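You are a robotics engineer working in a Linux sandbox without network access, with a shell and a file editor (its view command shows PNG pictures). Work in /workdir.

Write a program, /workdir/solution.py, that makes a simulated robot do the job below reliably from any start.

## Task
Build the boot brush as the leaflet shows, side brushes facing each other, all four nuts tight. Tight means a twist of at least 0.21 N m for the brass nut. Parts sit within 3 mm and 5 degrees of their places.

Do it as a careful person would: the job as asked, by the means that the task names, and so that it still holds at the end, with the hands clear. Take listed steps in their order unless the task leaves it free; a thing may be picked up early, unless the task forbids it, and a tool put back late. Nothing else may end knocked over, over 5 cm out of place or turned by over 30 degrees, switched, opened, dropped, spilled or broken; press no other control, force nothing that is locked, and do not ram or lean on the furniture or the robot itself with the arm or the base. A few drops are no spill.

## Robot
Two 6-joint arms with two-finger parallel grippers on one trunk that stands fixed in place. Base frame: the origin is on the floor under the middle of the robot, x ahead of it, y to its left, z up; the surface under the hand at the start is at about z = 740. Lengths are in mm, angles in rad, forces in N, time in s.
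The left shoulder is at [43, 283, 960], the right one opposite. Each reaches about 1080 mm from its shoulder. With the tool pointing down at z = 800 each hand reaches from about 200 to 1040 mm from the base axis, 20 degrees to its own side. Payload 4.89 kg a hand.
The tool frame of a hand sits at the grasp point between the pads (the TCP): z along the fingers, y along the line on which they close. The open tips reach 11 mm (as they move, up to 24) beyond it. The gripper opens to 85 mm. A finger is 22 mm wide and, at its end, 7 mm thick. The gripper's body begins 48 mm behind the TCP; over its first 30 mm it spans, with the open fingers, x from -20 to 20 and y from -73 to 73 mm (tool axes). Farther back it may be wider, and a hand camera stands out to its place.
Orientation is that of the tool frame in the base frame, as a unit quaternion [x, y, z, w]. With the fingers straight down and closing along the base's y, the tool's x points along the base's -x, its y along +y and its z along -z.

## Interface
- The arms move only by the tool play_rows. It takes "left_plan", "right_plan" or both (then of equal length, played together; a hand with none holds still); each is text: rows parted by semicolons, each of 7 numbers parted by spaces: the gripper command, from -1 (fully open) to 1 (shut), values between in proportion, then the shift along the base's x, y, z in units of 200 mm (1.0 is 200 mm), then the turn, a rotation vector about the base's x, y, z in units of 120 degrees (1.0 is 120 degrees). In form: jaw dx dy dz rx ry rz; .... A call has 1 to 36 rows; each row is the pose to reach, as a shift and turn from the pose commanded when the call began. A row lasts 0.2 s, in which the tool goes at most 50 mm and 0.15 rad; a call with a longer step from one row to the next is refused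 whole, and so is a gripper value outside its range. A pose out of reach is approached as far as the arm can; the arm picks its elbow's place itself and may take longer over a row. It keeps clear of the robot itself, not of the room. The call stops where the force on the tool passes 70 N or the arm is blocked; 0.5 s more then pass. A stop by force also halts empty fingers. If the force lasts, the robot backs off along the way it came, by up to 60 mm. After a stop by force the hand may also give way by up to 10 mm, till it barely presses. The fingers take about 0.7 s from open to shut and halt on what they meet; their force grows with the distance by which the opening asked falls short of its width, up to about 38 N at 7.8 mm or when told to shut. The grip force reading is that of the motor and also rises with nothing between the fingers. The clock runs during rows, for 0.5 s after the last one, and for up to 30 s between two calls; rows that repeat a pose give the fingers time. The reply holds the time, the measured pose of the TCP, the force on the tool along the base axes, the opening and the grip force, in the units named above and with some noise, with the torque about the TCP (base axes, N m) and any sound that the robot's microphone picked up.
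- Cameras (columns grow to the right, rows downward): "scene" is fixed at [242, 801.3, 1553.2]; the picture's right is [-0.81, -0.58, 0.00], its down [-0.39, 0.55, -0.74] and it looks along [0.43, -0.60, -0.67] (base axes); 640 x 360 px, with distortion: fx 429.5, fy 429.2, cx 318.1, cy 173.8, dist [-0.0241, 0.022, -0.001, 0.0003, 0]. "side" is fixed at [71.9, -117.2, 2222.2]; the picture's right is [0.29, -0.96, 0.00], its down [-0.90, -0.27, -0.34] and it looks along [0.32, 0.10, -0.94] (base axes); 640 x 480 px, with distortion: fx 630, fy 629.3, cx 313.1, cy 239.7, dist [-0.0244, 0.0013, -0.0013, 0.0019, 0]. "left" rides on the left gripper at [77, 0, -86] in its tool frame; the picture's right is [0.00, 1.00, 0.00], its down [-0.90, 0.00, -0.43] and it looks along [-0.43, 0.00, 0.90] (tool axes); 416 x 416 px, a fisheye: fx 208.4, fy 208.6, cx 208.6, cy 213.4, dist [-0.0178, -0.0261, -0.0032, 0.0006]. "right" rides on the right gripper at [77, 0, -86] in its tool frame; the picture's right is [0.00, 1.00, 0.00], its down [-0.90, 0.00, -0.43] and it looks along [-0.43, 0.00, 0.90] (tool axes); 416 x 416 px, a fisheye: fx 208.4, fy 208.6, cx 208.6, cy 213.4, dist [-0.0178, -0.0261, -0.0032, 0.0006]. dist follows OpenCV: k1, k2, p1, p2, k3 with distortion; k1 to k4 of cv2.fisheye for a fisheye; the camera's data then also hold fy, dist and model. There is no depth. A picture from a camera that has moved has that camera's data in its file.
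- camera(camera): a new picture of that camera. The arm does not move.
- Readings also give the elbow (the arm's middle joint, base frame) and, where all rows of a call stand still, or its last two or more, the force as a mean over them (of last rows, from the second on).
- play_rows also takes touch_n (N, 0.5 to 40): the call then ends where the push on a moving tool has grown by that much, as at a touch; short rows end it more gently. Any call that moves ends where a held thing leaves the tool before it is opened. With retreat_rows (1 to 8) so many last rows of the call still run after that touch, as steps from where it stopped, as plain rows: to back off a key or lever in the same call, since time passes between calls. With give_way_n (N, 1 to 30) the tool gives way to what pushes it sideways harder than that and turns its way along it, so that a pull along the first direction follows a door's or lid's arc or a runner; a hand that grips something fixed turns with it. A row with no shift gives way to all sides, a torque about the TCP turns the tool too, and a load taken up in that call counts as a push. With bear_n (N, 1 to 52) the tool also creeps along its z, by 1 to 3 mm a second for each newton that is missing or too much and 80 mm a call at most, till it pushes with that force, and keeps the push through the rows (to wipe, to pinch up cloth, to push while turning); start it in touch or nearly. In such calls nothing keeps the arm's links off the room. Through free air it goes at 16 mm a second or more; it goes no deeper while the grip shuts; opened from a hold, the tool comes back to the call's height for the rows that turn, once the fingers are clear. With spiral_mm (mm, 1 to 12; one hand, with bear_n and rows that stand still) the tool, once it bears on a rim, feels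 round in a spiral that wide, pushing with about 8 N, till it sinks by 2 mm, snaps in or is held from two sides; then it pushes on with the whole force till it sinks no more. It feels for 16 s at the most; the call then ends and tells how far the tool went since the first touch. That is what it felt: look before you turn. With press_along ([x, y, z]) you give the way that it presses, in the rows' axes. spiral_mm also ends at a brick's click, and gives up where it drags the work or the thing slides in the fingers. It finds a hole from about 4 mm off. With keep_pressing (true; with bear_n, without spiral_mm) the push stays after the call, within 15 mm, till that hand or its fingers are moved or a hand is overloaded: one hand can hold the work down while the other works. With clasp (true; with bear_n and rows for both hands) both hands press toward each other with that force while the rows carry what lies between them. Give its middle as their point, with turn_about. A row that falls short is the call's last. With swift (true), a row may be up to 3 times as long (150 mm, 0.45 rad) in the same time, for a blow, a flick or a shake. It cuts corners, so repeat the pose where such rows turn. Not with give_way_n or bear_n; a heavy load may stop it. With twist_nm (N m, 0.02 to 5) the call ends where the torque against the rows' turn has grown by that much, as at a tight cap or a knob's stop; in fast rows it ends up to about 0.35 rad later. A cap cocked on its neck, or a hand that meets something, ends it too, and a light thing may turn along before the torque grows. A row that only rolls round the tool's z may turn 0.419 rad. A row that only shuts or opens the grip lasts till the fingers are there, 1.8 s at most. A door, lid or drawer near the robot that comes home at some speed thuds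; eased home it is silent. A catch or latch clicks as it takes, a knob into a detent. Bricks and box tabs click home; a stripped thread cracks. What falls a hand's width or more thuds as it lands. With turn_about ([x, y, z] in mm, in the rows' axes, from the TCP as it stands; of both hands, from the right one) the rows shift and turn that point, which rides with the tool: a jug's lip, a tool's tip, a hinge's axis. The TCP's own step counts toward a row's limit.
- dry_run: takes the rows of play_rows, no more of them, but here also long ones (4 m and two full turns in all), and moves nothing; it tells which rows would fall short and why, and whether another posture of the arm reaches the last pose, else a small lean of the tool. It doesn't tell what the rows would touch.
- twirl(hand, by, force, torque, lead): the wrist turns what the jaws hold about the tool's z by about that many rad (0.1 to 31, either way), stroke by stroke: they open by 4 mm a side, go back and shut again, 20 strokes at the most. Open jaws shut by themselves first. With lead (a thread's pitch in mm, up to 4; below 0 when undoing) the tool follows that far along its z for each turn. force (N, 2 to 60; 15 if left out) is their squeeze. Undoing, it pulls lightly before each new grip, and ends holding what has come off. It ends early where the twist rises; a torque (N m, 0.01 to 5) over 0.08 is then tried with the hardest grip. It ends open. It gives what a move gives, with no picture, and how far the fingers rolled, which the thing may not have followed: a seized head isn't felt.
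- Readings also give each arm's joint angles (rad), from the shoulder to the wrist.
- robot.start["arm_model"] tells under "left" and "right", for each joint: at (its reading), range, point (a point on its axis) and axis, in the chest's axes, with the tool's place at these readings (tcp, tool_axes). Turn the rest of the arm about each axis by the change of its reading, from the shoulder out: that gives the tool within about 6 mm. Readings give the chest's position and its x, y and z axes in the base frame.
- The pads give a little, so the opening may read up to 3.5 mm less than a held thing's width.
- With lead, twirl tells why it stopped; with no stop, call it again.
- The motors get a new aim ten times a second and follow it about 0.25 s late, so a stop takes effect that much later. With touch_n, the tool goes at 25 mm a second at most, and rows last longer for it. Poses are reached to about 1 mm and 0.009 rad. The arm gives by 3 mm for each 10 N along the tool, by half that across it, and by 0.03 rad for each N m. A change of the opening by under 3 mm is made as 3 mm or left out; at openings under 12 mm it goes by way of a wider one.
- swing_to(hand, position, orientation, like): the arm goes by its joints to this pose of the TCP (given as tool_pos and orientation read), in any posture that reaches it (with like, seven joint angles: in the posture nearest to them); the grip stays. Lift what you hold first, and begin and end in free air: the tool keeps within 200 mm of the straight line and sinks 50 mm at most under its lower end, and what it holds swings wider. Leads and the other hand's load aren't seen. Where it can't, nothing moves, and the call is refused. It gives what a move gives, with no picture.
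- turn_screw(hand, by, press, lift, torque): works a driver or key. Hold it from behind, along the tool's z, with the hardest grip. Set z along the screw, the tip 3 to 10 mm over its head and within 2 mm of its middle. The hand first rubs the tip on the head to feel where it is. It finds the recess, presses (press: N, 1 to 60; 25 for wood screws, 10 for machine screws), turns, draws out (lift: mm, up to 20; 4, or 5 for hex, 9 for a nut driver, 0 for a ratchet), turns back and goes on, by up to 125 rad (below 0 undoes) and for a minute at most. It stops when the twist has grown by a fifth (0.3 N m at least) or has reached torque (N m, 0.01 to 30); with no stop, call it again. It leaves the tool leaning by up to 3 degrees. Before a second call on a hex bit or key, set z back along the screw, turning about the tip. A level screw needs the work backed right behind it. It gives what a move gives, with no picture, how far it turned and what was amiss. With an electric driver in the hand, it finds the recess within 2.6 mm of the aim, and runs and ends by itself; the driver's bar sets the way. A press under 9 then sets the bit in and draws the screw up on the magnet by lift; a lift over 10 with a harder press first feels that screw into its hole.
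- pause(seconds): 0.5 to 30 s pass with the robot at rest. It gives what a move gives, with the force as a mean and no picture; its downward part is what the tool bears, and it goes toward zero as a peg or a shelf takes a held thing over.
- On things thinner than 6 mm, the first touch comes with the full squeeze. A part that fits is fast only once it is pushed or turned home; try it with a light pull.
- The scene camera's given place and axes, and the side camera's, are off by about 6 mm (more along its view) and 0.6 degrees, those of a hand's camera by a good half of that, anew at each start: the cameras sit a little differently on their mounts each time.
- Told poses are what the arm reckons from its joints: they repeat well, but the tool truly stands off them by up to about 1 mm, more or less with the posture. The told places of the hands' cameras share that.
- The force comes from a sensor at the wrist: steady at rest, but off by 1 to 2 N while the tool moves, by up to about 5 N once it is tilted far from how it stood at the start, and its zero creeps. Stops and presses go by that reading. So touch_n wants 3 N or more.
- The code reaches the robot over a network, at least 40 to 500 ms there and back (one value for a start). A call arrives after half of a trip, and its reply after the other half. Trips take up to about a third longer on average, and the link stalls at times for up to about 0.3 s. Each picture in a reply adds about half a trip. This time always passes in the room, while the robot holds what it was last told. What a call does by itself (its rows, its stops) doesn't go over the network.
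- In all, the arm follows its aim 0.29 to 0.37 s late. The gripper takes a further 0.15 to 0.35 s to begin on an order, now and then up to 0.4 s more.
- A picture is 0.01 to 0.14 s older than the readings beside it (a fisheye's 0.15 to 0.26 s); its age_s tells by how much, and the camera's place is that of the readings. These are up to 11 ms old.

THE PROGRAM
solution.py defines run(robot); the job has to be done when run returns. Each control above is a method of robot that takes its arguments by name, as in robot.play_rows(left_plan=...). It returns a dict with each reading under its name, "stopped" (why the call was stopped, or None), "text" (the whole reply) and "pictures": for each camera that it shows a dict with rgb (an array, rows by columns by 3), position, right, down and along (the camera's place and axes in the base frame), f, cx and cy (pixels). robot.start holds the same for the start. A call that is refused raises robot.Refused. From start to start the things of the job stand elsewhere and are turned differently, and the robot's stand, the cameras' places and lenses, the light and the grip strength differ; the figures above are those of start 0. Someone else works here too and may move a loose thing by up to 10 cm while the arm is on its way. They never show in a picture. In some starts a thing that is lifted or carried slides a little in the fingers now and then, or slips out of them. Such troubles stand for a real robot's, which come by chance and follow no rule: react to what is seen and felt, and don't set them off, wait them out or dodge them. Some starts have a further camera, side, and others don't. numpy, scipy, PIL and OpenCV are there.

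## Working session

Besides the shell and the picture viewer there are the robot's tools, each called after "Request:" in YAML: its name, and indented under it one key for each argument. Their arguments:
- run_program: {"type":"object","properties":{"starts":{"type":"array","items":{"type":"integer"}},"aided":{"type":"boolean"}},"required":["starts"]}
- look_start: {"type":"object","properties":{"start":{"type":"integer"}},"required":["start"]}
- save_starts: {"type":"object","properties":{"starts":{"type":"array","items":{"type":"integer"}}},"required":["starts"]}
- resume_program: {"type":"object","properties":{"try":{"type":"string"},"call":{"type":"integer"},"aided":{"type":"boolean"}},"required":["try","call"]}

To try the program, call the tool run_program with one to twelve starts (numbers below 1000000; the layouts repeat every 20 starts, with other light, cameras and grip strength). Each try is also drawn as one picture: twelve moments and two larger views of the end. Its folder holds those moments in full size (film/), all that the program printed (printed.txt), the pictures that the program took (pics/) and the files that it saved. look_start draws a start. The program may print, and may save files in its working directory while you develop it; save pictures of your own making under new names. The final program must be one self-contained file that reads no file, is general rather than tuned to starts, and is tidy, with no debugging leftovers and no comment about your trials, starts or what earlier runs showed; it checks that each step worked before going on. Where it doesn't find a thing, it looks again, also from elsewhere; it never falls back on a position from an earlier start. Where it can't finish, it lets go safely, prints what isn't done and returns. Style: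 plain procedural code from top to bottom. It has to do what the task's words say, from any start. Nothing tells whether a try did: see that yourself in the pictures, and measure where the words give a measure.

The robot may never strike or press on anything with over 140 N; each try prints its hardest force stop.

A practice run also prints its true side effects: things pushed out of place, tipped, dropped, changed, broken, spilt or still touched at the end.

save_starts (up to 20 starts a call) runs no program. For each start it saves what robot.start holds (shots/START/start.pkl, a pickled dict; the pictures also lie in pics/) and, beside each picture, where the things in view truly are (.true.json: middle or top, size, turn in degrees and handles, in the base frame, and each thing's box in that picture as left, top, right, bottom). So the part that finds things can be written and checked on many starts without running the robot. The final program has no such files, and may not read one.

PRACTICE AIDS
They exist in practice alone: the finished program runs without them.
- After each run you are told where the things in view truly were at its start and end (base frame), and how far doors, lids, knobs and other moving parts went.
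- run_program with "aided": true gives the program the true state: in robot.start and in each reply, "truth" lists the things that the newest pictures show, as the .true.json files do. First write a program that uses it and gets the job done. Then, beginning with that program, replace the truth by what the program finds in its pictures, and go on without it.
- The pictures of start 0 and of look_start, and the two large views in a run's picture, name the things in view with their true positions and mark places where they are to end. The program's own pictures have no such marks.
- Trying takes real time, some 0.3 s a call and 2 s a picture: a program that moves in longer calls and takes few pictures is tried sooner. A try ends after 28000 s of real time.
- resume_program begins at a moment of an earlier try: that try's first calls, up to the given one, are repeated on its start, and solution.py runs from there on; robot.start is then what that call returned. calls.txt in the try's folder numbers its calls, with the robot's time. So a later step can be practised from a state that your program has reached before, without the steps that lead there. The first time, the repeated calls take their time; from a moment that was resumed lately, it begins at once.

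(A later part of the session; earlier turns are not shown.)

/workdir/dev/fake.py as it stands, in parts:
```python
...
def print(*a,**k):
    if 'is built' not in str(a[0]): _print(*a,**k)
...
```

Request:
run_program:
  starts: [86,88,89,90,91,92,95,96,97,98,99,100]
  aided: true

```text
start 86: the program ran to its end; ended at 1892 s after 788 calls; force stops 0; side effects: none; picture: runs/032_start86/film.png
truly, at the start (base frame, mm): boot brush base middle [470.0, 105.0, 817.0], turned -89.0 degrees; sole brush middle [296.0, 178.0, 760.0], turned -149.0 degrees; sole brush middle [462.0, 364.0, 760.0], turned 120.0 degrees; sole brush middle [355.0, 317.0, 760.0], turned -121.0 degrees; heel bar middle [717.0, 404.0, 757.0], turned -57.0 degrees; wooden cheek middle [624.0, -276.0, 792.0], turned 27.0 degrees; side brush middle [587.0, -86.0, 769.0], turned -53.0 degrees; top rail middle [477.0, -393.0, 744.0], turned -79.0 degrees; wooden cheek middle [536.0, 517.0, 792.0], turned -28.0 degrees; side brush middle [397.0, -187.0, 769.0], turned -144.0 degrees; top rail middle [654.0, 241.0, 744.0], turned 17.0 degrees; brass nut middle [498.0, -290.0, 747.0], turned 143.0 degrees; brass nut middle [505.0, -182.0, 747.0], turned -53.0 degrees; brass nut middle [397.0, -103.0, 747.0], turned 94.0 degrees; brass nut middle [655.0, -2.0, 747.0], turned 116.0 degrees; boot brush leaflet middle [814.0, 93.0, 873.0], turned -92.0 degrees
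truly, at the end (base frame, mm): boot brush base middle [470.0, 105.0, 817.0], turned -89.0 degrees; sole brush middle [483.0, 105.0, 784.0], turned -89.0 degrees; sole brush middle [536.0, 105.0, 784.0], turned 91.0 degrees; sole brush middle [432.0, 104.0, 784.0], turned 91.0 degrees; heel bar middle [387.0, 103.0, 781.0], turned -89.0 degrees; wooden cheek middle [483.0, 205.0, 816.0], turned 91.0 degrees; side brush middle [483.0, 184.0, 838.0], turned 91.0 degrees; top rail middle [485.0, 5.0, 873.0], turned -89.0 degrees; wooden cheek middle [485.0, 4.0, 816.0], turned -89.0 degrees; side brush middle [485.0, 26.0, 838.0], turned -89.0 degrees; top rail middle [483.0, 205.0, 873.0], turned 91.0 degrees; brass nut middle [540.0, 6.0, 884.0], turned 129.0 degrees; brass nut middle [538.0, 206.0, 884.0], turned -74.0 degrees; brass nut middle [430.0, 4.0, 884.0], turned 76.0 degrees; brass nut middle [428.0, 204.0, 884.0], turned 99.0 degrees

start 88: the program ran to its end; ended at 1996 s after 716 calls; force stops 0; side effects: none; picture: runs/032_start88/film.png
truly, at the start (base frame, mm): boot brush base middle [682.0, 106.0, 817.0], turned 91.0 degrees; sole brush middle [499.0, 146.0, 760.0], turned -11.0 degrees; sole brush middle [639.0, 423.0, 760.0], turned -169.0 degrees; sole brush middle [747.0, 315.0, 760.0], turned -98.0 degrees; heel bar middle [792.0, 448.0, 757.0], turned -27.0 degrees; wooden cheek middle [765.0, -124.0, 792.0], turned 27.0 degrees; side brush middle [655.0, -97.0, 769.0], turned -165.0 degrees; top rail middle [794.0, -309.0, 744.0], turned -149.0 degrees; wooden cheek middle [709.0, 581.0, 792.0], turned -158.0 degrees; side brush middle [560.0, -187.0, 769.0], turned 2.0 degrees; top rail middle [489.0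, 490.0, 744.0], turned 67.0 degrees; brass nut middle [668.0, -193.0, 747.0], turned 25.0 degrees; brass nut middle [475.0, -53.0, 747.0], turned 63.0 degrees; brass nut middle [476.0, -338.0, 747.0], turned 52.0 degrees; brass nut middle [538.0, -10.0, 747.0], turned 165.0 degrees; boot brush leaflet middle [952.0, 48.0, 873.0], turned -96.0 degrees
truly, at the end (base frame, mm): boot brush base middle [681.0, 106.0, 817.0], turned 90.0 degrees; sole brush middle [615.0, 105.0, 784.0], turned -89.0 degrees; sole brush middle [667.0, 105.0, 784.0], turned 90.0 degrees; sole brush middle [719.0, 106.0, 784.0], turned 90.0 degrees; heel bar middle [764.0, 106.0, 781.0], turned 90.0 degrees; wooden cheek middle [667.0, 6.0, 816.0], turned -90.0 degrees; side brush middle [667.0, 27.0, 838.0], turned -90.0 degrees; top rail middle [668.0, 6.0, 873.0], turned -90.0 degrees; wooden cheek middle [666.0, 205.0, 816.0], turned 91.0 degrees; side brush middle [666.0, 184.0, 838.0], turned 91.0 degrees; top rail middle [667.0, 206.0, 873.0], turned 91.0 degrees; brass nut middle [723.0, 6.0, 884.0], turned 0.0 degrees; brass nut middle [721.0, 206.0, 884.0], turned 38.0 degrees; brass nut middle [613.0, 5.0, 884.0], turned 28.0 degrees; brass nut middle [611.0, 205.0, 884.0], turned 139.0 degrees

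start 89: the program ran to its end; ended at 2483 s after 1079 calls; force stops 0; side effects: none; picture: runs/032_start89/film.png
truly, at the start (base frame, mm): boot brush base middle [575.0, 30.0, 817.0], turned -90.0 degrees; sole brush middle [501.0, 403.0, 760.0], turned 179.0 degrees; sole brush middle [719.0, 522.0, 760.0], turned 14.0 degrees; sole brush middle [594.0, 263.0, 760.0], turned -74.0 degrees; heel bar middle [732.0, 251.0, 757.0], turned -121.0 degrees; wooden cheek middle [655.0, -250.0, 792.0], turned 83.0 degrees; side brush middle [651.0, -178.0, 769.0], turned 85.0 degrees; top rail middle [464.0, -213.0, 744.0], turned -145.0 degrees; wooden cheek middle [663.0, 393.0, 792.0], turned 104.0 degrees; side brush middle [515.0, -411.0, 769.0], turned 158.0 degrees; top rail middle [452.0, 237.0, 744.0], turned 140.0 degrees; brass nut middle [722.0, 2.0, 747.0], turned 143.0 degrees; brass nut middle [739.0, -111.0, 747.0], turned 33.0 degrees; brass nut middle [592.0, -313.0, 747.0], turned -112.0 degrees; brass nut middle [390.0, -7.0, 747.0], turned 41.0 degrees; boot brush leaflet middle [899.0, -59.0, 873.0], turned -97.0 degrees
truly, at the end (base frame, mm): boot brush base middle [575.0, 30.0, 817.0], turned -90.0 degrees; sole brush middle [537.0, 30.0, 784.0], turned 90.0 degrees; sole brush middle [588.0, 30.0, 784.0], turned -90.0 degrees; sole brush middle [640.0, 29.0, 784.0], turned -90.0 degrees; heel bar middle [492.0, 31.0, 781.0], turned 90.0 degrees; wooden cheek middle [588.0, -70.0, 816.0], turned -90.0 degrees; side brush middle [588.0, 109.0, 838.0], turned 90.0 degrees; top rail middle [589.0, 130.0, 873.0], turned -90.0 degrees; wooden cheek middle [588.0, 130.0, 816.0], turned 90.0 degrees; side brush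 middle [588.0, -49.0, 838.0], turned -90.0 degrees; top rail middle [589.0, -70.0, 873.0], turned 90.0 degrees; brass nut middle [644.0, 130.0, 884.0], turned 120.0 degrees; brass nut middle [533.0, -70.0, 884.0], turned -78.0 degrees; brass nut middle [643.0, -70.0, 884.0], turned -131.0 degrees; brass nut middle [534.0, 130.0, 884.0], turned 25.0 degrees

start 90: the program ran to its end; ended at 1831 s after 741 calls; force stops 0; side effects: none; picture: runs/032_start90/film.png
truly, at the start (base frame, mm): boot brush base middle [524.0, -25.0, 817.0], turned -90.0 degrees; sole brush middle [340.0, 159.0, 760.0], turned 77.0 degrees; sole brush middle [353.0, 25.0, 760.0], turned -129.0 degrees; sole brush middle [660.0, 182.0, 760.0], turned -103.0 degrees; heel bar middle [696.0, 308.0, 757.0], turned -134.0 degrees; wooden cheek middle [688.0, -143.0, 792.0], turned 3.0 degrees; side brush middle [589.0, -270.0, 769.0], turned 34.0 degrees; top rail middle [538.0, -440.0, 744.0], turned 129.0 degrees; wooden cheek middle [493.0, 260.0, 792.0], turned -124.0 degrees; side brush middle [662.0, -402.0, 769.0], turned -74.0 degrees; top rail middle [400.0, 440.0, 744.0], turned 14.0 degrees; brass nut middle [333.0, -179.0, 747.0], turned 36.0 degrees; brass nut middle [430.0, -392.0, 747.0], turned 167.0 degrees; brass nut middle [463.0, -286.0, 747.0], turned 6.0 degrees; brass nut middle [744.0, -278.0, 747.0], turned 80.0 degrees; boot brush leaflet middle [843.0, 4.0, 873.0], turned -91.0 degrees
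truly, at the end (base frame, mm): boot brush base middle [524.0, -25.0, 817.0], turned -90.0 degrees; sole brush middle [486.0, -25.0, 784.0], turned 90.0 degrees; sole brush middle [538.0, -24.0, 784.0], turned -90.0 degrees; sole brush middle [590.0, -24.0, 784.0], turned 90.0 degrees; heel bar middle [441.0, -24.0, 781.0], turned 90.0 degrees; wooden cheek middle [537.0, -124.0, 816.0], turned -89.0 degrees; side brush middle [538.0, 54.0, 838.0], turned 90.0 degrees; top rail middle [538.0, -124.0, 873.0], turned 90.0 degrees; wooden cheek middle [538.0, 76.0, 816.0], turned 90.0 degrees; side brush middle [538.0, -103.0, 838.0], turned -89.0 degrees; top rail middle [538.0, 75.0, 873.0], turned -90.0 degrees; brass nut middle [592.0, 76.0, 884.0], turned 19.0 degrees; brass nut middle [483.0, -125.0, 884.0], turned 150.0 degrees; brass nut middle [593.0, -124.0, 884.0], turned -11.0 degrees; brass nut middle [482.0, 75.0, 884.0], turned 63.0 degrees

start 91: the program ran to its end; ended at 2175 s after 765 calls; force stops 0; side effects: none; picture: runs/032_start91/film.png
truly, at the start (base frame, mm): boot brush base middle [567.0, 63.0, 817.0], turned -4.0 degrees; sole brush middle [474.0, 413.0, 760.0], turned -70.0 degrees; sole brush middle [441.0, 233.0, 760.0], turned -161.0 degrees; sole brush middle [635.0, 241.0, 760.0], turned 17.0 degrees; heel bar middle [590.0, 459.0, 757.0], turned -22.0 degrees; wooden cheek middle [550.0, -209.0, 792.0], turned 48.0 degrees; side brush middle [442.0, -327.0, 769.0], turned 108.0 degrees; top rail middle [709.0, -361.0, 744.0], turned -118.0 degrees; wooden cheek middle [743.0, 410.0, 792.0], turned -38.0 degrees; side brush middle [670.0, -147.0, 769.0], turned -125.0 degrees; top rail middle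 [494.0, 553.0, 744.0], turned -100.0 degrees; brass nut middle [347.0, 102.0, 747.0], turned -150.0 degrees; brass nut middle [408.0, -146.0, 747.0], turned -53.0 degrees; brass nut middle [364.0, 38.0, 747.0], turned 40.0 degrees; brass nut middle [517.0, -80.0, 747.0], turned -164.0 degrees; boot brush leaflet middle [837.0, 14.0, 873.0], turned -91.0 degrees
truly, at the end (base frame, mm): boot brush base middle [567.0, 64.0, 817.0], turned -4.0 degrees; sole brush middle [564.0, 26.0, 784.0], turned 176.0 degrees; sole brush middle [571.0, 129.0, 784.0], turned 176.0 degrees; sole brush middle [568.0, 78.0, 784.0], turned -4.0 degrees; heel bar middle [561.0, -19.0, 781.0], turned -4.0 degrees; wooden cheek middle [468.0, 85.0, 816.0], turned 176.0 degrees; side brush middle [647.0, 73.0, 838.0], turned -4.0 degrees; top rail middle [468.0, 85.0, 873.0], turned -4.0 degrees; wooden cheek middle [668.0, 71.0, 816.0], turned -4.0 degrees; side brush middle [489.0, 84.0, 838.0], turned 176.0 degrees; top rail middle [668.0, 71.0, 873.0], turned 176.0 degrees; brass nut middle [464.0, 29.0, 884.0], turned -173.0 degrees; brass nut middle [664.0, 16.0, 884.0], turned -77.0 degrees; brass nut middle [471.0, 139.0, 884.0], turned 19.0 degrees; brass nut middle [671.0, 126.0, 884.0], turned -102.0 degrees

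start 92: the program ran to its end; ended at 1893 s after 698 calls; force stops 0; side effects: none; picture: runs/032_start92/film.png
truly, at the start (base frame, mm): boot brush base middle [503.0, 27.0, 817.0], turned -83.0 degrees; sole brush middle [502.0, 224.0, 760.0], turned -151.0 degrees; sole brush middle [409.0, 418.0, 760.0], turned -177.0 degrees; sole brush middle [368.0, 306.0, 760.0], turned 128.0 degrees; heel bar middle [673.0, 158.0, 757.0], turned 93.0 degrees; wooden cheek middle [630.0, -500.0, 792.0], turned -99.0 degrees; side brush middle [547.0, -191.0, 769.0], turned 73.0 degrees; top rail middle [651.0, -407.0, 744.0], turned -78.0 degrees; wooden cheek middle [582.0, 338.0, 792.0], turned 113.0 degrees; side brush middle [592.0, -313.0, 769.0], turned -90.0 degrees; top rail middle [599.0, 473.0, 744.0], turned -144.0 degrees; brass nut middle [444.0, -305.0, 747.0], turned 127.0 degrees; brass nut middle [359.0, -208.0, 747.0], turned -95.0 degrees; brass nut middle [768.0, -307.0, 747.0], turned -83.0 degrees; brass nut middle [441.0, -160.0, 747.0], turned -166.0 degrees; boot brush leaflet middle [860.0, -41.0, 873.0], turned -86.0 degrees
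truly, at the end (base frame, mm): boot brush base middle [503.0, 27.0, 817.0], turned -83.0 degrees; sole brush middle [465.0, 23.0, 784.0], turned 97.0 degrees; sole brush middle [516.0, 28.0, 784.0], turned 97.0 degrees; sole brush middle [569.0, 34.0, 784.0], turned 97.0 degrees; heel bar middle [421.0, 17.0, 781.0], turned 97.0 degrees; wooden cheek middle [529.0, -71.0, 816.0], turned -83.0 degrees; side brush middle [507.0, 106.0, 838.0], turned 97.0 degrees; top rail middle [528.0, -71.0, 873.0], turned -83.0 degrees; wooden cheek middle [505.0, 127.0, 816.0], turned 97.0 degrees; side brush middle [526.0, -50.0, 838.0], turned -83.0 degrees; top rail middle [506.0, 128.0, 873.0], turned -83.0 degrees; brass nut middle [583.0, -64.0, 884.0], turned 105.0 degrees; brass nut middle [474.0, -77.0, 884.0], turned -120.0 degrees; brass nut middle [450.0, 121.0, 884.0], turned -102.0 degrees; brass nut middle [560.0, 134.0, 884.0], turned 171.0 degrees

start 95: the program ran to its end; ended at 2544 s after 951 calls; force stops 0; side effects: none; picture: runs/032_start95/film.png
truly, at the start (base frame, mm): boot brush base middle [689.0, 55.0, 817.0], turned -177.0 degrees; sole brush middle [456.0, 332.0, 760.0], turned 80.0 degrees; sole brush middle [596.0, 243.0, 760.0], turned 82.0 degrees; sole brush middle [692.0, 247.0, 760.0], turned -83.0 degrees; heel bar middle [477.0, 184.0, 757.0], turned 76.0 degrees; wooden cheek middle [814.0, -285.0, 792.0], turned -137.0 degrees; side brush middle [568.0, -161.0, 769.0], turned 45.0 degrees; top rail middle [543.0, -379.0, 744.0], turned 53.0 degrees; wooden cheek middle [624.0, 402.0, 792.0], turned 94.0 degrees; side brush middle [712.0, -120.0, 769.0], turned 179.0 degrees; top rail middle [649.0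, 536.0, 744.0], turned -129.0 degrees; brass nut middle [498.0, 73.0, 747.0], turned 86.0 degrees; brass nut middle [521.0, -76.0, 747.0], turned 89.0 degrees; brass nut middle [515.0, -1.0, 747.0], turned 89.0 degrees; brass nut middle [691.0, -207.0, 747.0], turned -19.0 degrees; boot brush leaflet middle [940.0, 70.0, 873.0], turned -89.0 degrees
truly, at the end (base frame, mm): boot brush base middle [688.0, 54.0, 817.0], turned -177.0 degrees; sole brush middle [686.0, 92.0, 784.0], turned 3.0 degrees; sole brush middle [689.0, 40.0, 784.0], turned -177.0 degrees; sole brush middle [692.0, -12.0, 784.0], turned 3.0 degrees; heel bar middle [684.0, 137.0, 781.0], turned 3.0 degrees; wooden cheek middle [788.0, 44.0, 816.0], turned 3.0 degrees; side brush middle [767.0, 43.0, 838.0], turned 3.0 degrees; top rail middle [589.0, 35.0, 873.0], turned -177.0 degrees; wooden cheek middle [588.0, 35.0, 816.0], turned -178.0 degrees; side brush middle [610.0, 36.0, 838.0], turned -178.0 degrees; top rail middle [788.0, 44.0, 873.0], turned -177.0 degrees; brass nut middle [586.0, 90.0, 884.0], turned 71.0 degrees; brass nut middle [786.0, 100.0, 884.0], turned 69.0 degrees; brass nut middle [792.0, -10.0, 884.0], turned 65.0 degrees; brass nut middle [592.0, -20.0, 884.0], turned -40.0 degrees

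start 96: the program ran to its end; ended at 1804 s after 727 calls; force stops 0; side effects: none; picture: runs/032_start96/film.png
truly, at the start (base frame, mm): boot brush base middle [659.0, 10.0, 817.0], turned -175.0 degrees; sole brush middle [477.0, 189.0, 760.0], turned 9.0 degrees; sole brush middle [609.0, 215.0, 760.0], turned -88.0 degrees; sole brush middle [738.0, 217.0, 760.0], turned -83.0 degrees; heel bar middle [855.0, 315.0, 757.0], turned 107.0 degrees; wooden cheek middle [665.0, -185.0, 792.0], turned 84.0 degrees; side brush middle [515.0, -216.0, 769.0], turned -102.0 degrees; top rail middle [537.0, -332.0, 744.0], turned -41.0 degrees; wooden cheek middle [569.0, 364.0, 792.0], turned -95.0 degrees; side brush middle [758.0, -416.0, 769.0], turned -169.0 degrees; top rail middle [572.0, 547.0, 744.0], turned -1.0 degrees; brass nut middle [462.0, 121.0, 747.0], turned -76.0 degrees; brass nut middle [506.0, -148.0, 747.0], turned -86.0 degrees; brass nut middle [673.0, -303.0, 747.0], turned -15.0 degrees; brass nut middle [470.0, 39.0, 747.0], turned -178.0 degrees
truly, at the end (base frame, mm): boot brush base middle [659.0, 10.0, 817.0], turned -175.0 degrees; sole brush middle [660.0, -3.0, 784.0], turned 5.0 degrees; sole brush middle [664.0, -55.0, 784.0], turned 5.0 degrees; sole brush middle [656.0, 48.0, 784.0], turned 5.0 degrees; heel bar middle [652.0, 93.0, 781.0], turned -175.0 degrees; wooden cheek middle [760.0, 5.0, 816.0], turned 5.0 degrees; side brush middle [739.0, 3.0, 838.0], turned 5.0 degrees; top rail middle [759.0, 5.0, 873.0], turned 5.0 degrees; wooden cheek middle [560.0, -12.0, 816.0], turned -175.0 degrees; side brush middle [581.0, -10.0, 838.0], turned -175.0 degrees; top rail middle [561.0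, -13.0, 873.0], turned -175.0 degrees; brass nut middle [556.0, 43.0, 884.0], turned -98.0 degrees; brass nut middle [764.0, -50.0, 884.0], turned -109.0 degrees; brass nut middle [565.0, -67.0, 884.0], turned -36.0 degrees; brass nut middle [755.0, 60.0, 884.0], turned 164.0 degrees

start 97: the program ran to its end; ended at 2000 s after 817 calls; force stops 0; side effects: none; picture: runs/032_start97/film.png
truly, at the start (base frame, mm): boot brush base middle [528.0, -51.0, 817.0], turned -90.0 degrees; sole brush middle [373.0, -181.0, 760.0], turned -102.0 degrees; sole brush middle [432.0, 158.0, 760.0], turned -88.0 degrees; sole brush middle [489.0, 482.0, 760.0], turned -173.0 degrees; heel bar middle [704.0, 270.0, 757.0], turned -89.0 degrees; wooden cheek middle [571.0, -376.0, 792.0], turned -102.0 degrees; side brush middle [699.0, -323.0, 769.0], turned 173.0 degrees; top rail middle [460.0, -480.0, 744.0], turned -100.0 degrees; wooden cheek middle [548.0, 205.0, 792.0], turned 5.0 degrees; side brush middle [686.0, -138.0, 769.0], turned -80.0 degrees; top rail middle [436.0, 294.0, 744.0], turned -77.0 degrees; brass nut middle [342.0, -273.0, 747.0], turned 85.0 degrees; brass nut middle [558.0, -224.0, 747.0], turned -124.0 degrees; brass nut middle [619.0, -281.0, 747.0], turned -37.0 degrees; brass nut middle [696.0, 18.0, 747.0], turned 125.0 degrees; boot brush leaflet middle [845.0, -5.0, 873.0], turned -91.0 degrees
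truly, at the end (base frame, mm): boot brush base middle [527.0, -50.0, 817.0], turned -90.0 degrees; sole brush middle [489.0, -50.0, 784.0], turned -90.0 degrees; sole brush middle [593.0, -50.0, 784.0], turned -90.0 degrees; sole brush middle [541.0, -50.0, 784.0], turned 90.0 degrees; heel bar middle [444.0, -49.0, 781.0], turned -90.0 degrees; wooden cheek middle [540.0, -151.0, 816.0], turned -90.0 degrees; side brush middle [541.0, -129.0, 838.0], turned -90.0 degrees; top rail middle [541.0, -150.0, 873.0], turned -90.0 degrees; wooden cheek middle [542.0, 51.0, 816.0], turned 90.0 degrees; side brush middle [542.0, 29.0, 838.0], turned 90.0 degrees; top rail middle [542.0, 50.0, 873.0], turned -90.0 degrees; brass nut middle [486.0, -150.0, 884.0], turned 66.0 degrees; brass nut middle [487.0, 50.0, 884.0], turned 125.0 degrees; brass nut middle [596.0, -151.0, 884.0], turned -56.0 degrees; brass nut middle [597.0, 49.0, 884.0], turned -166.0 degrees

start 98: the program ran to its end; ended at 1935 s after 710 calls; force stops 0; side effects: none; picture: runs/032_start98/film.png
truly, at the start (base frame, mm): boot brush base middle [550.0, 0.0, 817.0], turned 87.0 degrees; sole brush middle [351.0, 245.0, 760.0], turned 86.0 degrees; sole brush middle [547.0, 251.0, 760.0], turned -56.0 degrees; sole brush middle [656.0, 219.0, 760.0], turned 93.0 degrees; heel bar middle [719.0, 391.0, 757.0], turned 1.0 degrees; wooden cheek middle [718.0, -269.0, 792.0], turned -137.0 degrees; side brush middle [580.0, -250.0, 769.0], turned 50.0 degrees; top rail middle [595.0, -439.0, 744.0], turned 131.0 degrees; wooden cheek middle [566.0, 349.0, 792.0], turned 93.0 degrees; side brush middle [414.0, -230.0, 769.0], turned -38.0 degrees; top rail middle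 [593.0, 537.0, 744.0], turned -57.0 degrees; brass nut middle [388.0, -350.0, 747.0], turned -55.0 degrees; brass nut middle [464.0, -341.0, 747.0], turned -55.0 degrees; brass nut middle [378.0, -71.0, 747.0], turned -48.0 degrees; brass nut middle [372.0, 58.0, 747.0], turned 12.0 degrees; boot brush leaflet middle [793.0, 75.0, 873.0], turned -91.0 degrees
truly, at the end (base frame, mm): boot brush base middle [550.0, 0.0, 817.0], turned 87.0 degrees; sole brush middle [536.0, 0.0, 784.0], turned 88.0 degrees; sole brush middle [484.0, 2.0, 784.0], turned 87.0 degrees; sole brush middle [588.0, -2.0, 784.0], turned -92.0 degrees; heel bar middle [632.0, -3.0, 781.0], turned -93.0 degrees; wooden cheek middle [532.0, -99.0, 816.0], turned -93.0 degrees; side brush middle [534.0, -77.0, 838.0], turned -93.0 degrees; top rail middle [532.0, -99.0, 873.0], turned 87.0 degrees; wooden cheek middle [541.0, 100.0, 816.0], turned 87.0 degrees; side brush middle [540.0, 79.0, 838.0], turned 87.0 degrees; top rail middle [540.0, 100.0, 873.0], turned -93.0 degrees; brass nut middle [595.0, 98.0, 884.0], turned -87.0 degrees; brass nut middle [587.0, -102.0, 884.0], turned -85.0 degrees; brass nut middle [477.0, -97.0, 884.0], turned -76.0 degrees; brass nut middle [485.0, 103.0, 884.0], turned -18.0 degrees

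start 99: the program ran to its end; ended at 1949 s after 744 calls; force stops 0; side effects: none; picture: runs/032_start99/film.png
truly, at the start (base frame, mm): boot brush base middle [642.0, 47.0, 817.0], turned -179.0 degrees; sole brush middle [484.0, 338.0, 760.0], turned 143.0 degrees; sole brush middle [616.0, 235.0, 760.0], turned -69.0 degrees; sole brush middle [717.0, 297.0, 760.0], turned -55.0 degrees; heel bar middle [803.0, 285.0, 757.0], turned 79.0 degrees; wooden cheek middle [688.0, -294.0, 792.0], turned -104.0 degrees; side brush middle [458.0, -11.0, 769.0], turned -112.0 degrees; top rail middle [566.0, -141.0, 744.0], turned -105.0 degrees; wooden cheek middle [509.0, 459.0, 792.0], turned 89.0 degrees; side brush middle [554.0, -260.0, 769.0], turned 144.0 degrees; top rail middle [633.0, 595.0, 744.0], turned 130.0 degrees; brass nut middle [689.0, -191.0, 747.0], turned 165.0 degrees; brass nut middle [655.0, -363.0, 747.0], turned 48.0 degrees; brass nut middle [439.0, -136.0, 747.0], turned -21.0 degrees; brass nut middle [446.0, 90.0, 747.0], turned 20.0 degrees
truly, at the end (base frame, mm): boot brush base middle [642.0, 46.0, 817.0], turned -179.0 degrees; sole brush middle [642.0, 32.0, 784.0], turned -179.0 degrees; sole brush middle [643.0, -20.0, 784.0], turned 1.0 degrees; sole brush middle [641.0, 84.0, 784.0], turned 1.0 degrees; heel bar middle [640.0, 129.0, 781.0], turned 1.0 degrees; wooden cheek middle [542.0, 29.0, 816.0], turned -179.0 degrees; side brush middle [721.0, 32.0, 838.0], turned 1.0 degrees; top rail middle [741.0, 33.0, 873.0], turned -179.0 degrees; wooden cheek middle [742.0, 33.0, 816.0], turned 1.0 degrees; side brush middle [563.0, 30.0, 838.0], turned -179.0 degrees; top rail middle [542.0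, 30.0, 873.0], turned 1.0 degrees; brass nut middle [741.0, 89.0, 884.0], turned 147.0 degrees; brass nut middle [743.0, -21.0, 884.0], turned 34.0 degrees; brass nut middle [543.0, -25.0, 884.0], turned -37.0 degrees; brass nut middle [541.0, 85.0, 884.0], turned 0.0 degrees

start 100: the program ran to its end; ended at 2147 s after 727 calls; force stops 0; side effects: none; picture: runs/032_start100/film.png
truly, at the start (base frame, mm): boot brush base middle [633.0, 89.0, 817.0], turned -90.0 degrees; sole brush middle [448.0, 237.0, 760.0], turned 97.0 degrees; sole brush middle [612.0, 318.0, 760.0], turned -88.0 degrees; sole brush middle [705.0, 301.0, 760.0], turned 5.0 degrees; heel bar middle [668.0, 477.0, 757.0], turned 135.0 degrees; wooden cheek middle [662.0, -230.0, 792.0], turned 98.0 degrees; side brush middle [479.0, -174.0, 769.0], turned 114.0 degrees; top rail middle [730.0, -399.0, 744.0], turned -35.0 degrees; wooden cheek middle [507.0, 377.0, 792.0], turned -55.0 degrees; side brush middle [722.0, -149.0, 769.0], turned 103.0 degrees; top rail middle [901.0, 450.0, 744.0], turned 177.0 degrees; brass nut middle [476.0, -306.0, 747.0], turned 42.0 degrees; brass nut middle [594.0, -163.0, 747.0], turned -101.0 degrees; brass nut middle [478.0, -3.0, 747.0], turned -80.0 degrees; brass nut middle [497.0, -56.0, 747.0], turned -21.0 degrees; boot brush leaflet middle [890.0, 90.0, 873.0], turned -89.0 degrees
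truly, at the end (base frame, mm): boot brush base middle [633.0, 90.0, 817.0], turned -90.0 degrees; sole brush middle [699.0, 89.0, 784.0], turned -90.0 degrees; sole brush middle [595.0, 90.0, 784.0], turned 90.0 degrees; sole brush middle [647.0, 90.0, 784.0], turned -90.0 degrees; heel bar middle [550.0, 90.0, 781.0], turned 90.0 degrees; wooden cheek middle [647.0, 190.0, 816.0], turned 90.0 degrees; side brush middle [648.0, 168.0, 838.0], turned 90.0 degrees; top rail middle [647.0, -10.0, 873.0], turned -90.0 degrees; wooden cheek middle [646.0, -10.0, 816.0], turned -90.0 degrees; side brush middle [647.0, 12.0, 838.0], turned -90.0 degrees; top rail middle [647.0, 190.0, 873.0], turned 90.0 degrees; brass nut middle [592.0, -10.0, 884.0], turned 23.0 degrees; brass nut middle [702.0, -11.0, 884.0], turned -121.0 degrees; brass nut middle [592.0, 190.0, 884.0], turned -100.0 degrees; brass nut middle [702.0, 189.0, 884.0], turned 51.0 degrees
```

```bash
cd /workdir; for s in 86 88 89 90 91 92 95 96 97 98 99 100; do echo "== $s"; grep -h "Looking\|LIE\|SET DOWN\|Not done\|Traceback\|tilt [1-9][0-9]* merit\|propped.*grip" runs/032_start$s/printed.txt | cut -c1-160; done; cat > dev/tw.py <<'E'
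import glob,re,sys,collections
C=collections.Counter(); P=collections.Counter()
for f in sorted(glob.glob('/workdir/runs/%s_*/printed.txt'%sys.argv[1])):
    out=[]; cur=None
    for l in open(f):
        if 'PLACE' in l and 'nut' in l: cur=[]; out.append(cur)
        m=re.search(r'probes (\d+)',l)
        if m: P[int(m.group(1))]+=1
        if 'twirl' in l:
            why=l.split('|')[1].strip(); r=float(re.search(r"'fingers rolled': ([-\d.]+)",l).group(1)); cur.append((r,why)); C[why[:90]]+=1
    print(f[14:26],['%.0f%s'%(sum(r for r,_ in c),''.join('.' if w=='None' else 'T' if 'torque asked' in w else '?' for _,w in c)) for c in out])
print(C); print(sorted(P.items()))
E
python3 dev/tw.py '03[12]'
```

```text
== 86
Looking again: the fingers met something on their way down to the side brush.
[ 726] LIE side brush upright
== 88
== 89
Looking again: the side brush did not go on.
[ 951] SET DOWN side brush upright [ 499. -405.]
Looking again: the side brush slipped out of the right hand.
[1171] LIE side brush upright
Looking again: the nut slipped out of the right hand.
[1984] LIE nut upright
== 90
== 91
Looking again: the sole brush is not where it was.
[ 391] LIE sole brush upright
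== 92
== 95
Looking again: the sole brush slipped out of the left hand.
[ 263] LIE sole brush upright
Looking again: the sole brush slipped out of the left hand.
[ 550] LIE sole brush face down
[ 550] PICK left sole brush face down [668. 224.] grip [ 28. -16.  20.] w 40.0 tilt 37 merit -1.0
[ 599] SET DOWN sole brush on the other end [ 495. -267.]
[ 631] LIE sole brush propped
[ 631] PICK right sole brush propped [ 498. -261.] grip [-33.   0.  41.] w 34.6 tilt 46 merit -1.6
[ 680] SET DOWN sole brush upright [ 505. -250.]
[ 706] LIE sole brush upright
[1058] SET DOWN cheek upright [530. 275.]
[1092] LIE cheek upright
== 96
== 97
Looking again: the fingers did not close on the side brush.
[ 681] LIE side brush upright
[ 752] PICK right side brush upright [ 689. -154.] grip [ 3. 16. 48.] w 44.0 tilt 22 merit 2.4
[ 804] SET DOWN side brush upright [591. 192.]
[ 834] LIE side brush upright
== 98
== 99
[ 701] SET DOWN side brush upright [530. 259.]
[ 724] LIE side brush upright
== 100
031_start73/ ['39...T', '38...T', '39...T', '38...T']
031_start74/ ['38...T', '0', '0', '38...T', '38...T', '38...T']
031_start78/ ['38...T', '38...T', '38...T', '38...T']
031_start79/ ['39...T', '51.....T', '39...T', '53....??T']
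031_start80/ ['38...T', '38...T', '38...T', '38...T']
031_start81/ ['38...T', '38...T', '38...T', '38...T']
031_start82/ ['38...T', '0', '38...T', '38...T']
031_start83/ ['38...T', '38...T', '38...T', '38...T']
031_start84/ ['44....T', '39...T', '38...T', '38...T']
031_start85/ ['38...T', '38...T', '38...T', '0', '38...T']
031_start93/ ['38...T', '39...T', '38...T', '38...T']
031_start94/ ['39...T', '38...T', '38...T', '38...T']
032_start100 ['38...T', '38...T', '38...T', '38...T']
032_start86/ ['38...T', '38...T', '38...T', '38...T']
032_start88/ ['38...T', '38...T', '38...T', '39...T']
032_start89/ ['38...T', '38...T', '38...T', '38...T']
032_start90/ ['38...T', '38...T', '38...T', '38...T']
032_start91/ ['38...T', '38...T', '40....T', '45....T']
032_start92/ ['38...T', '38...T', '38...T', '38...T']
032_start95/ ['38...T', '38...T', '38...T', '38...T']
032_start96/ ['38...T', '38...T', '38...T', '38...T']
032_start97/ ['38...T', '38...T', '38...T', '38...T']
032_start98/ ['38...T', '38...T', '38...T', '38...T']
032_start99/ ['38...T', '38...T', '38...T', '38...T']
Counter({'None': 291, 'the twist at the wrist rose to the torque asked for': 95, 'it turns too hard, or the strokes slip, at about 0.29 N m': 1, 'it turns too hard, or the strokes slip, at about 0.26 N m': 1})
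[(0, 1), (1, 324), (2, 9), (3, 1), (5, 1), (21, 1)]
```

```bash
cd /workdir; export OMP_NUM_THREADS=1; (timeout 570 python3 dev/fake.py 5 > dev/o1.txt 2>&1 &) ; timeout 570 python3 dev/fake.py 6 > dev/o2.txt 2>&1; sleep 20; cat dev/o1.txt dev/o2.txt | cut -c1-230
```

```text
0 5 lrllllrlrrlllrl rows 2825 17s ['SET sole brush [605. 525.]'] []
1 5 llllrlrrrlrrrr rows 2494 12s [] []
2 5 lllrlllrrrlrlrr rows 2712 20s ['SET sole brush [ 530. -300.]'] []
3 5 lllllrrllrlrlr rows 2564 13s [] []
4 5 llllrrrrrlrrlr rows 2521 13s [] []
5 5 lrlllrlrlllrrrl rows 2751 18s ['SET heel bar [455. 300.]', 'side brush room 3'] []
6 5 lllllrlrrrlllrr rows 2632 18s ['SET sole brush [430. 300.]', 'top rail room 4'] []
7 5 lrlllrrrrlrrrr rows 2518 13s ['sole brush room 3'] []
8 5 lllllrlrlrrlrl rows 2569 12s ['nut room 2'] []
9 5 llllllrrrlrrllr rows 2715 17s ['SET heel bar [555. 500.]'] []
10 5 rlllrlrrlrrrrr rows 2548 12s [] []
11 5 llllllrrrlrlrl rows 2498 13s [] []
12 5 rlllrlrrlrlrrll rows 2750 26s ['SET side brush [466.1 283. ]'] []
13 5 llrlrlrrrlrrrr rows 2510 11s [] []
14 5 llllrlrllrrrlrl rows 2732 16s ['SET top rail [ 580. -175.]'] []
15 5 lllllrllrlrlrlr rows 2779 32s ['SET cheek [555. 275.]'] []
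16 5 lllllrrrlrrlrl rows 2487 11s [] []
17 5 lrrlrlrrlrrrrl rows 2479 13s [] []
18 5 rllllrrrlrrrlll rows 2766 29s ['SET nut [555. 275.]'] []
19 5 llllrllrrlrrlr rows 2488 12s [] []
0 6 llllllrrrrlrlrr rows 2669 17s ['sole brush room 3', 'SET sole brush [530. 525.]'] []
1 6 rlllrlrrrlrrrr rows 2543 12s [] []
2 6 lrllllrrrllrrl rows 2490 13s [] []
3 6 lllllrrrlrrrlr rows 2489 13s [] []
4 6 llllrrrrrlrlrr rows 2450 13s [] []
5 6 rllllrrlrllrrr rows 2588 12s [] []
6 6 lllrlllrrlrllrlr rows 2982 24s ['SET sole brush [ 480. -100.]', 'SET heel bar [380. 400.]'] []
7 6 llrlrrrrrlrrrr rows 2478 12s [] []
8 6 lllllrlrlrllrr rows 2501 12s [] []
9 6 lllllrrrlrlrlr rows 2568 13s [] []
10 6 rllllrrrlrrrrr rows 2523 12s ['sole brush seatroom -6'] []
11 6 lllllrrrrllrrr rows 2412 12s [] []
12 6 lllllrrrrlrrrr rows 2439 11s [] []
13 6 rlllrlrrrrlrrrr rows 2752 32s ['SET cheek [655. 200.]'] []
14 6 llllrlrllrllrrr rows 2744 17s ['SET top rail [555. 275.]', 'nut seatroom -50'] []
15 6 lllllrlrrlrlrlrr rows 2928 36s ['SET cheek [555. 275.]', 'SET nut [ 655. -200.]'] []
16 6 llllrlrrlrrrlrr rows 2729 26s ['SET nut [ 630. -225.]'] []
17 6 llrllrlrrrlrrrl rows 2754 16s ['SET heel bar [405. 175.]', 'nut room 4'] []
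18 6 llllllrrrlrllrr rows 2714 17s ['SET heel bar [405. 225.]'] []
19 6 llllrllrlrlrlrl rows 2819 18s ['SET top rail [555. 275.]', 'nut room 3'] []
```

```bash
cd /workdir; cat dev/build.sh; sh dev/build.sh final; wc -l solution.py; tail -40 solution.py; grep -n "open(\|truth\|pickle\|json" solution.py | head
```

```text
cd /workdir; cat src/*.py > solution.py; [ "$1" = final ] || cat dev/wrap.py >> solution.py; python3 -c "exec(open('/workdir/solution.py').read())" && wc -l solution.py
1712 solution.py
1712 solution.py
            fallen = [thing for thing in loose_parts(job) if thing.lie != "upright"]
            if not wanted and not fallen:
                if job.setbacks > 1:
                    break
                raise Trouble(f"no {kind} is to be seen")
            way = None if fallen else choose(job, kind, seats)
            if way:
                thing, arm, grip, number, seat = way
                pick(job, arm, thing, grip)
                fit(job, arm, thing, seat)
                del seats[number]
                return True
            rearrange(job, fallen or wanted)
            job.setbacks = 0
        except (Trouble, job.robot.Refused) as trouble:
            print(f"Looking again: {trouble}.")
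            job.known, job.setbacks = False, min(3, job.setbacks + 0.5)
    return False


def run(robot):
    base = new_thing("base", frame(z=-1000))
    job = SimpleNamespace(robot=robot, read=robot.start, table=740.0, top=[], walls=[], base=base, things=[base],
                          known=False, calibrated={}, flaws=[], setbacks=0, dice=np.random.default_rng(0),
                          mount={arm: nominal_mount() for arm in ARMS}, jaw={arm: -1.0 for arm in ARMS})
    job.aim = {arm: hand_pose(job, arm) for arm in ARMS}
    steps = [(kind, list(seats)) for kind, seats in STEPS]
    for kind, seats in steps:
        while seats and fit_next(job, kind, seats):
            pass
        if seats:
            break
    try:
        free_hands(job)
        for arm in ARMS:
            park(job, arm)
    except (Trouble, robot.Refused) as trouble:
        job.flaws.append(str(trouble))
    job.flaws += [f"{len(seats)} x {kind} not fitted" for kind, seats in steps if seats]
    print("Not done: " + "; ".join(job.flaws) if job.flaws else "The boot brush is built and all four nuts are tight.")
```

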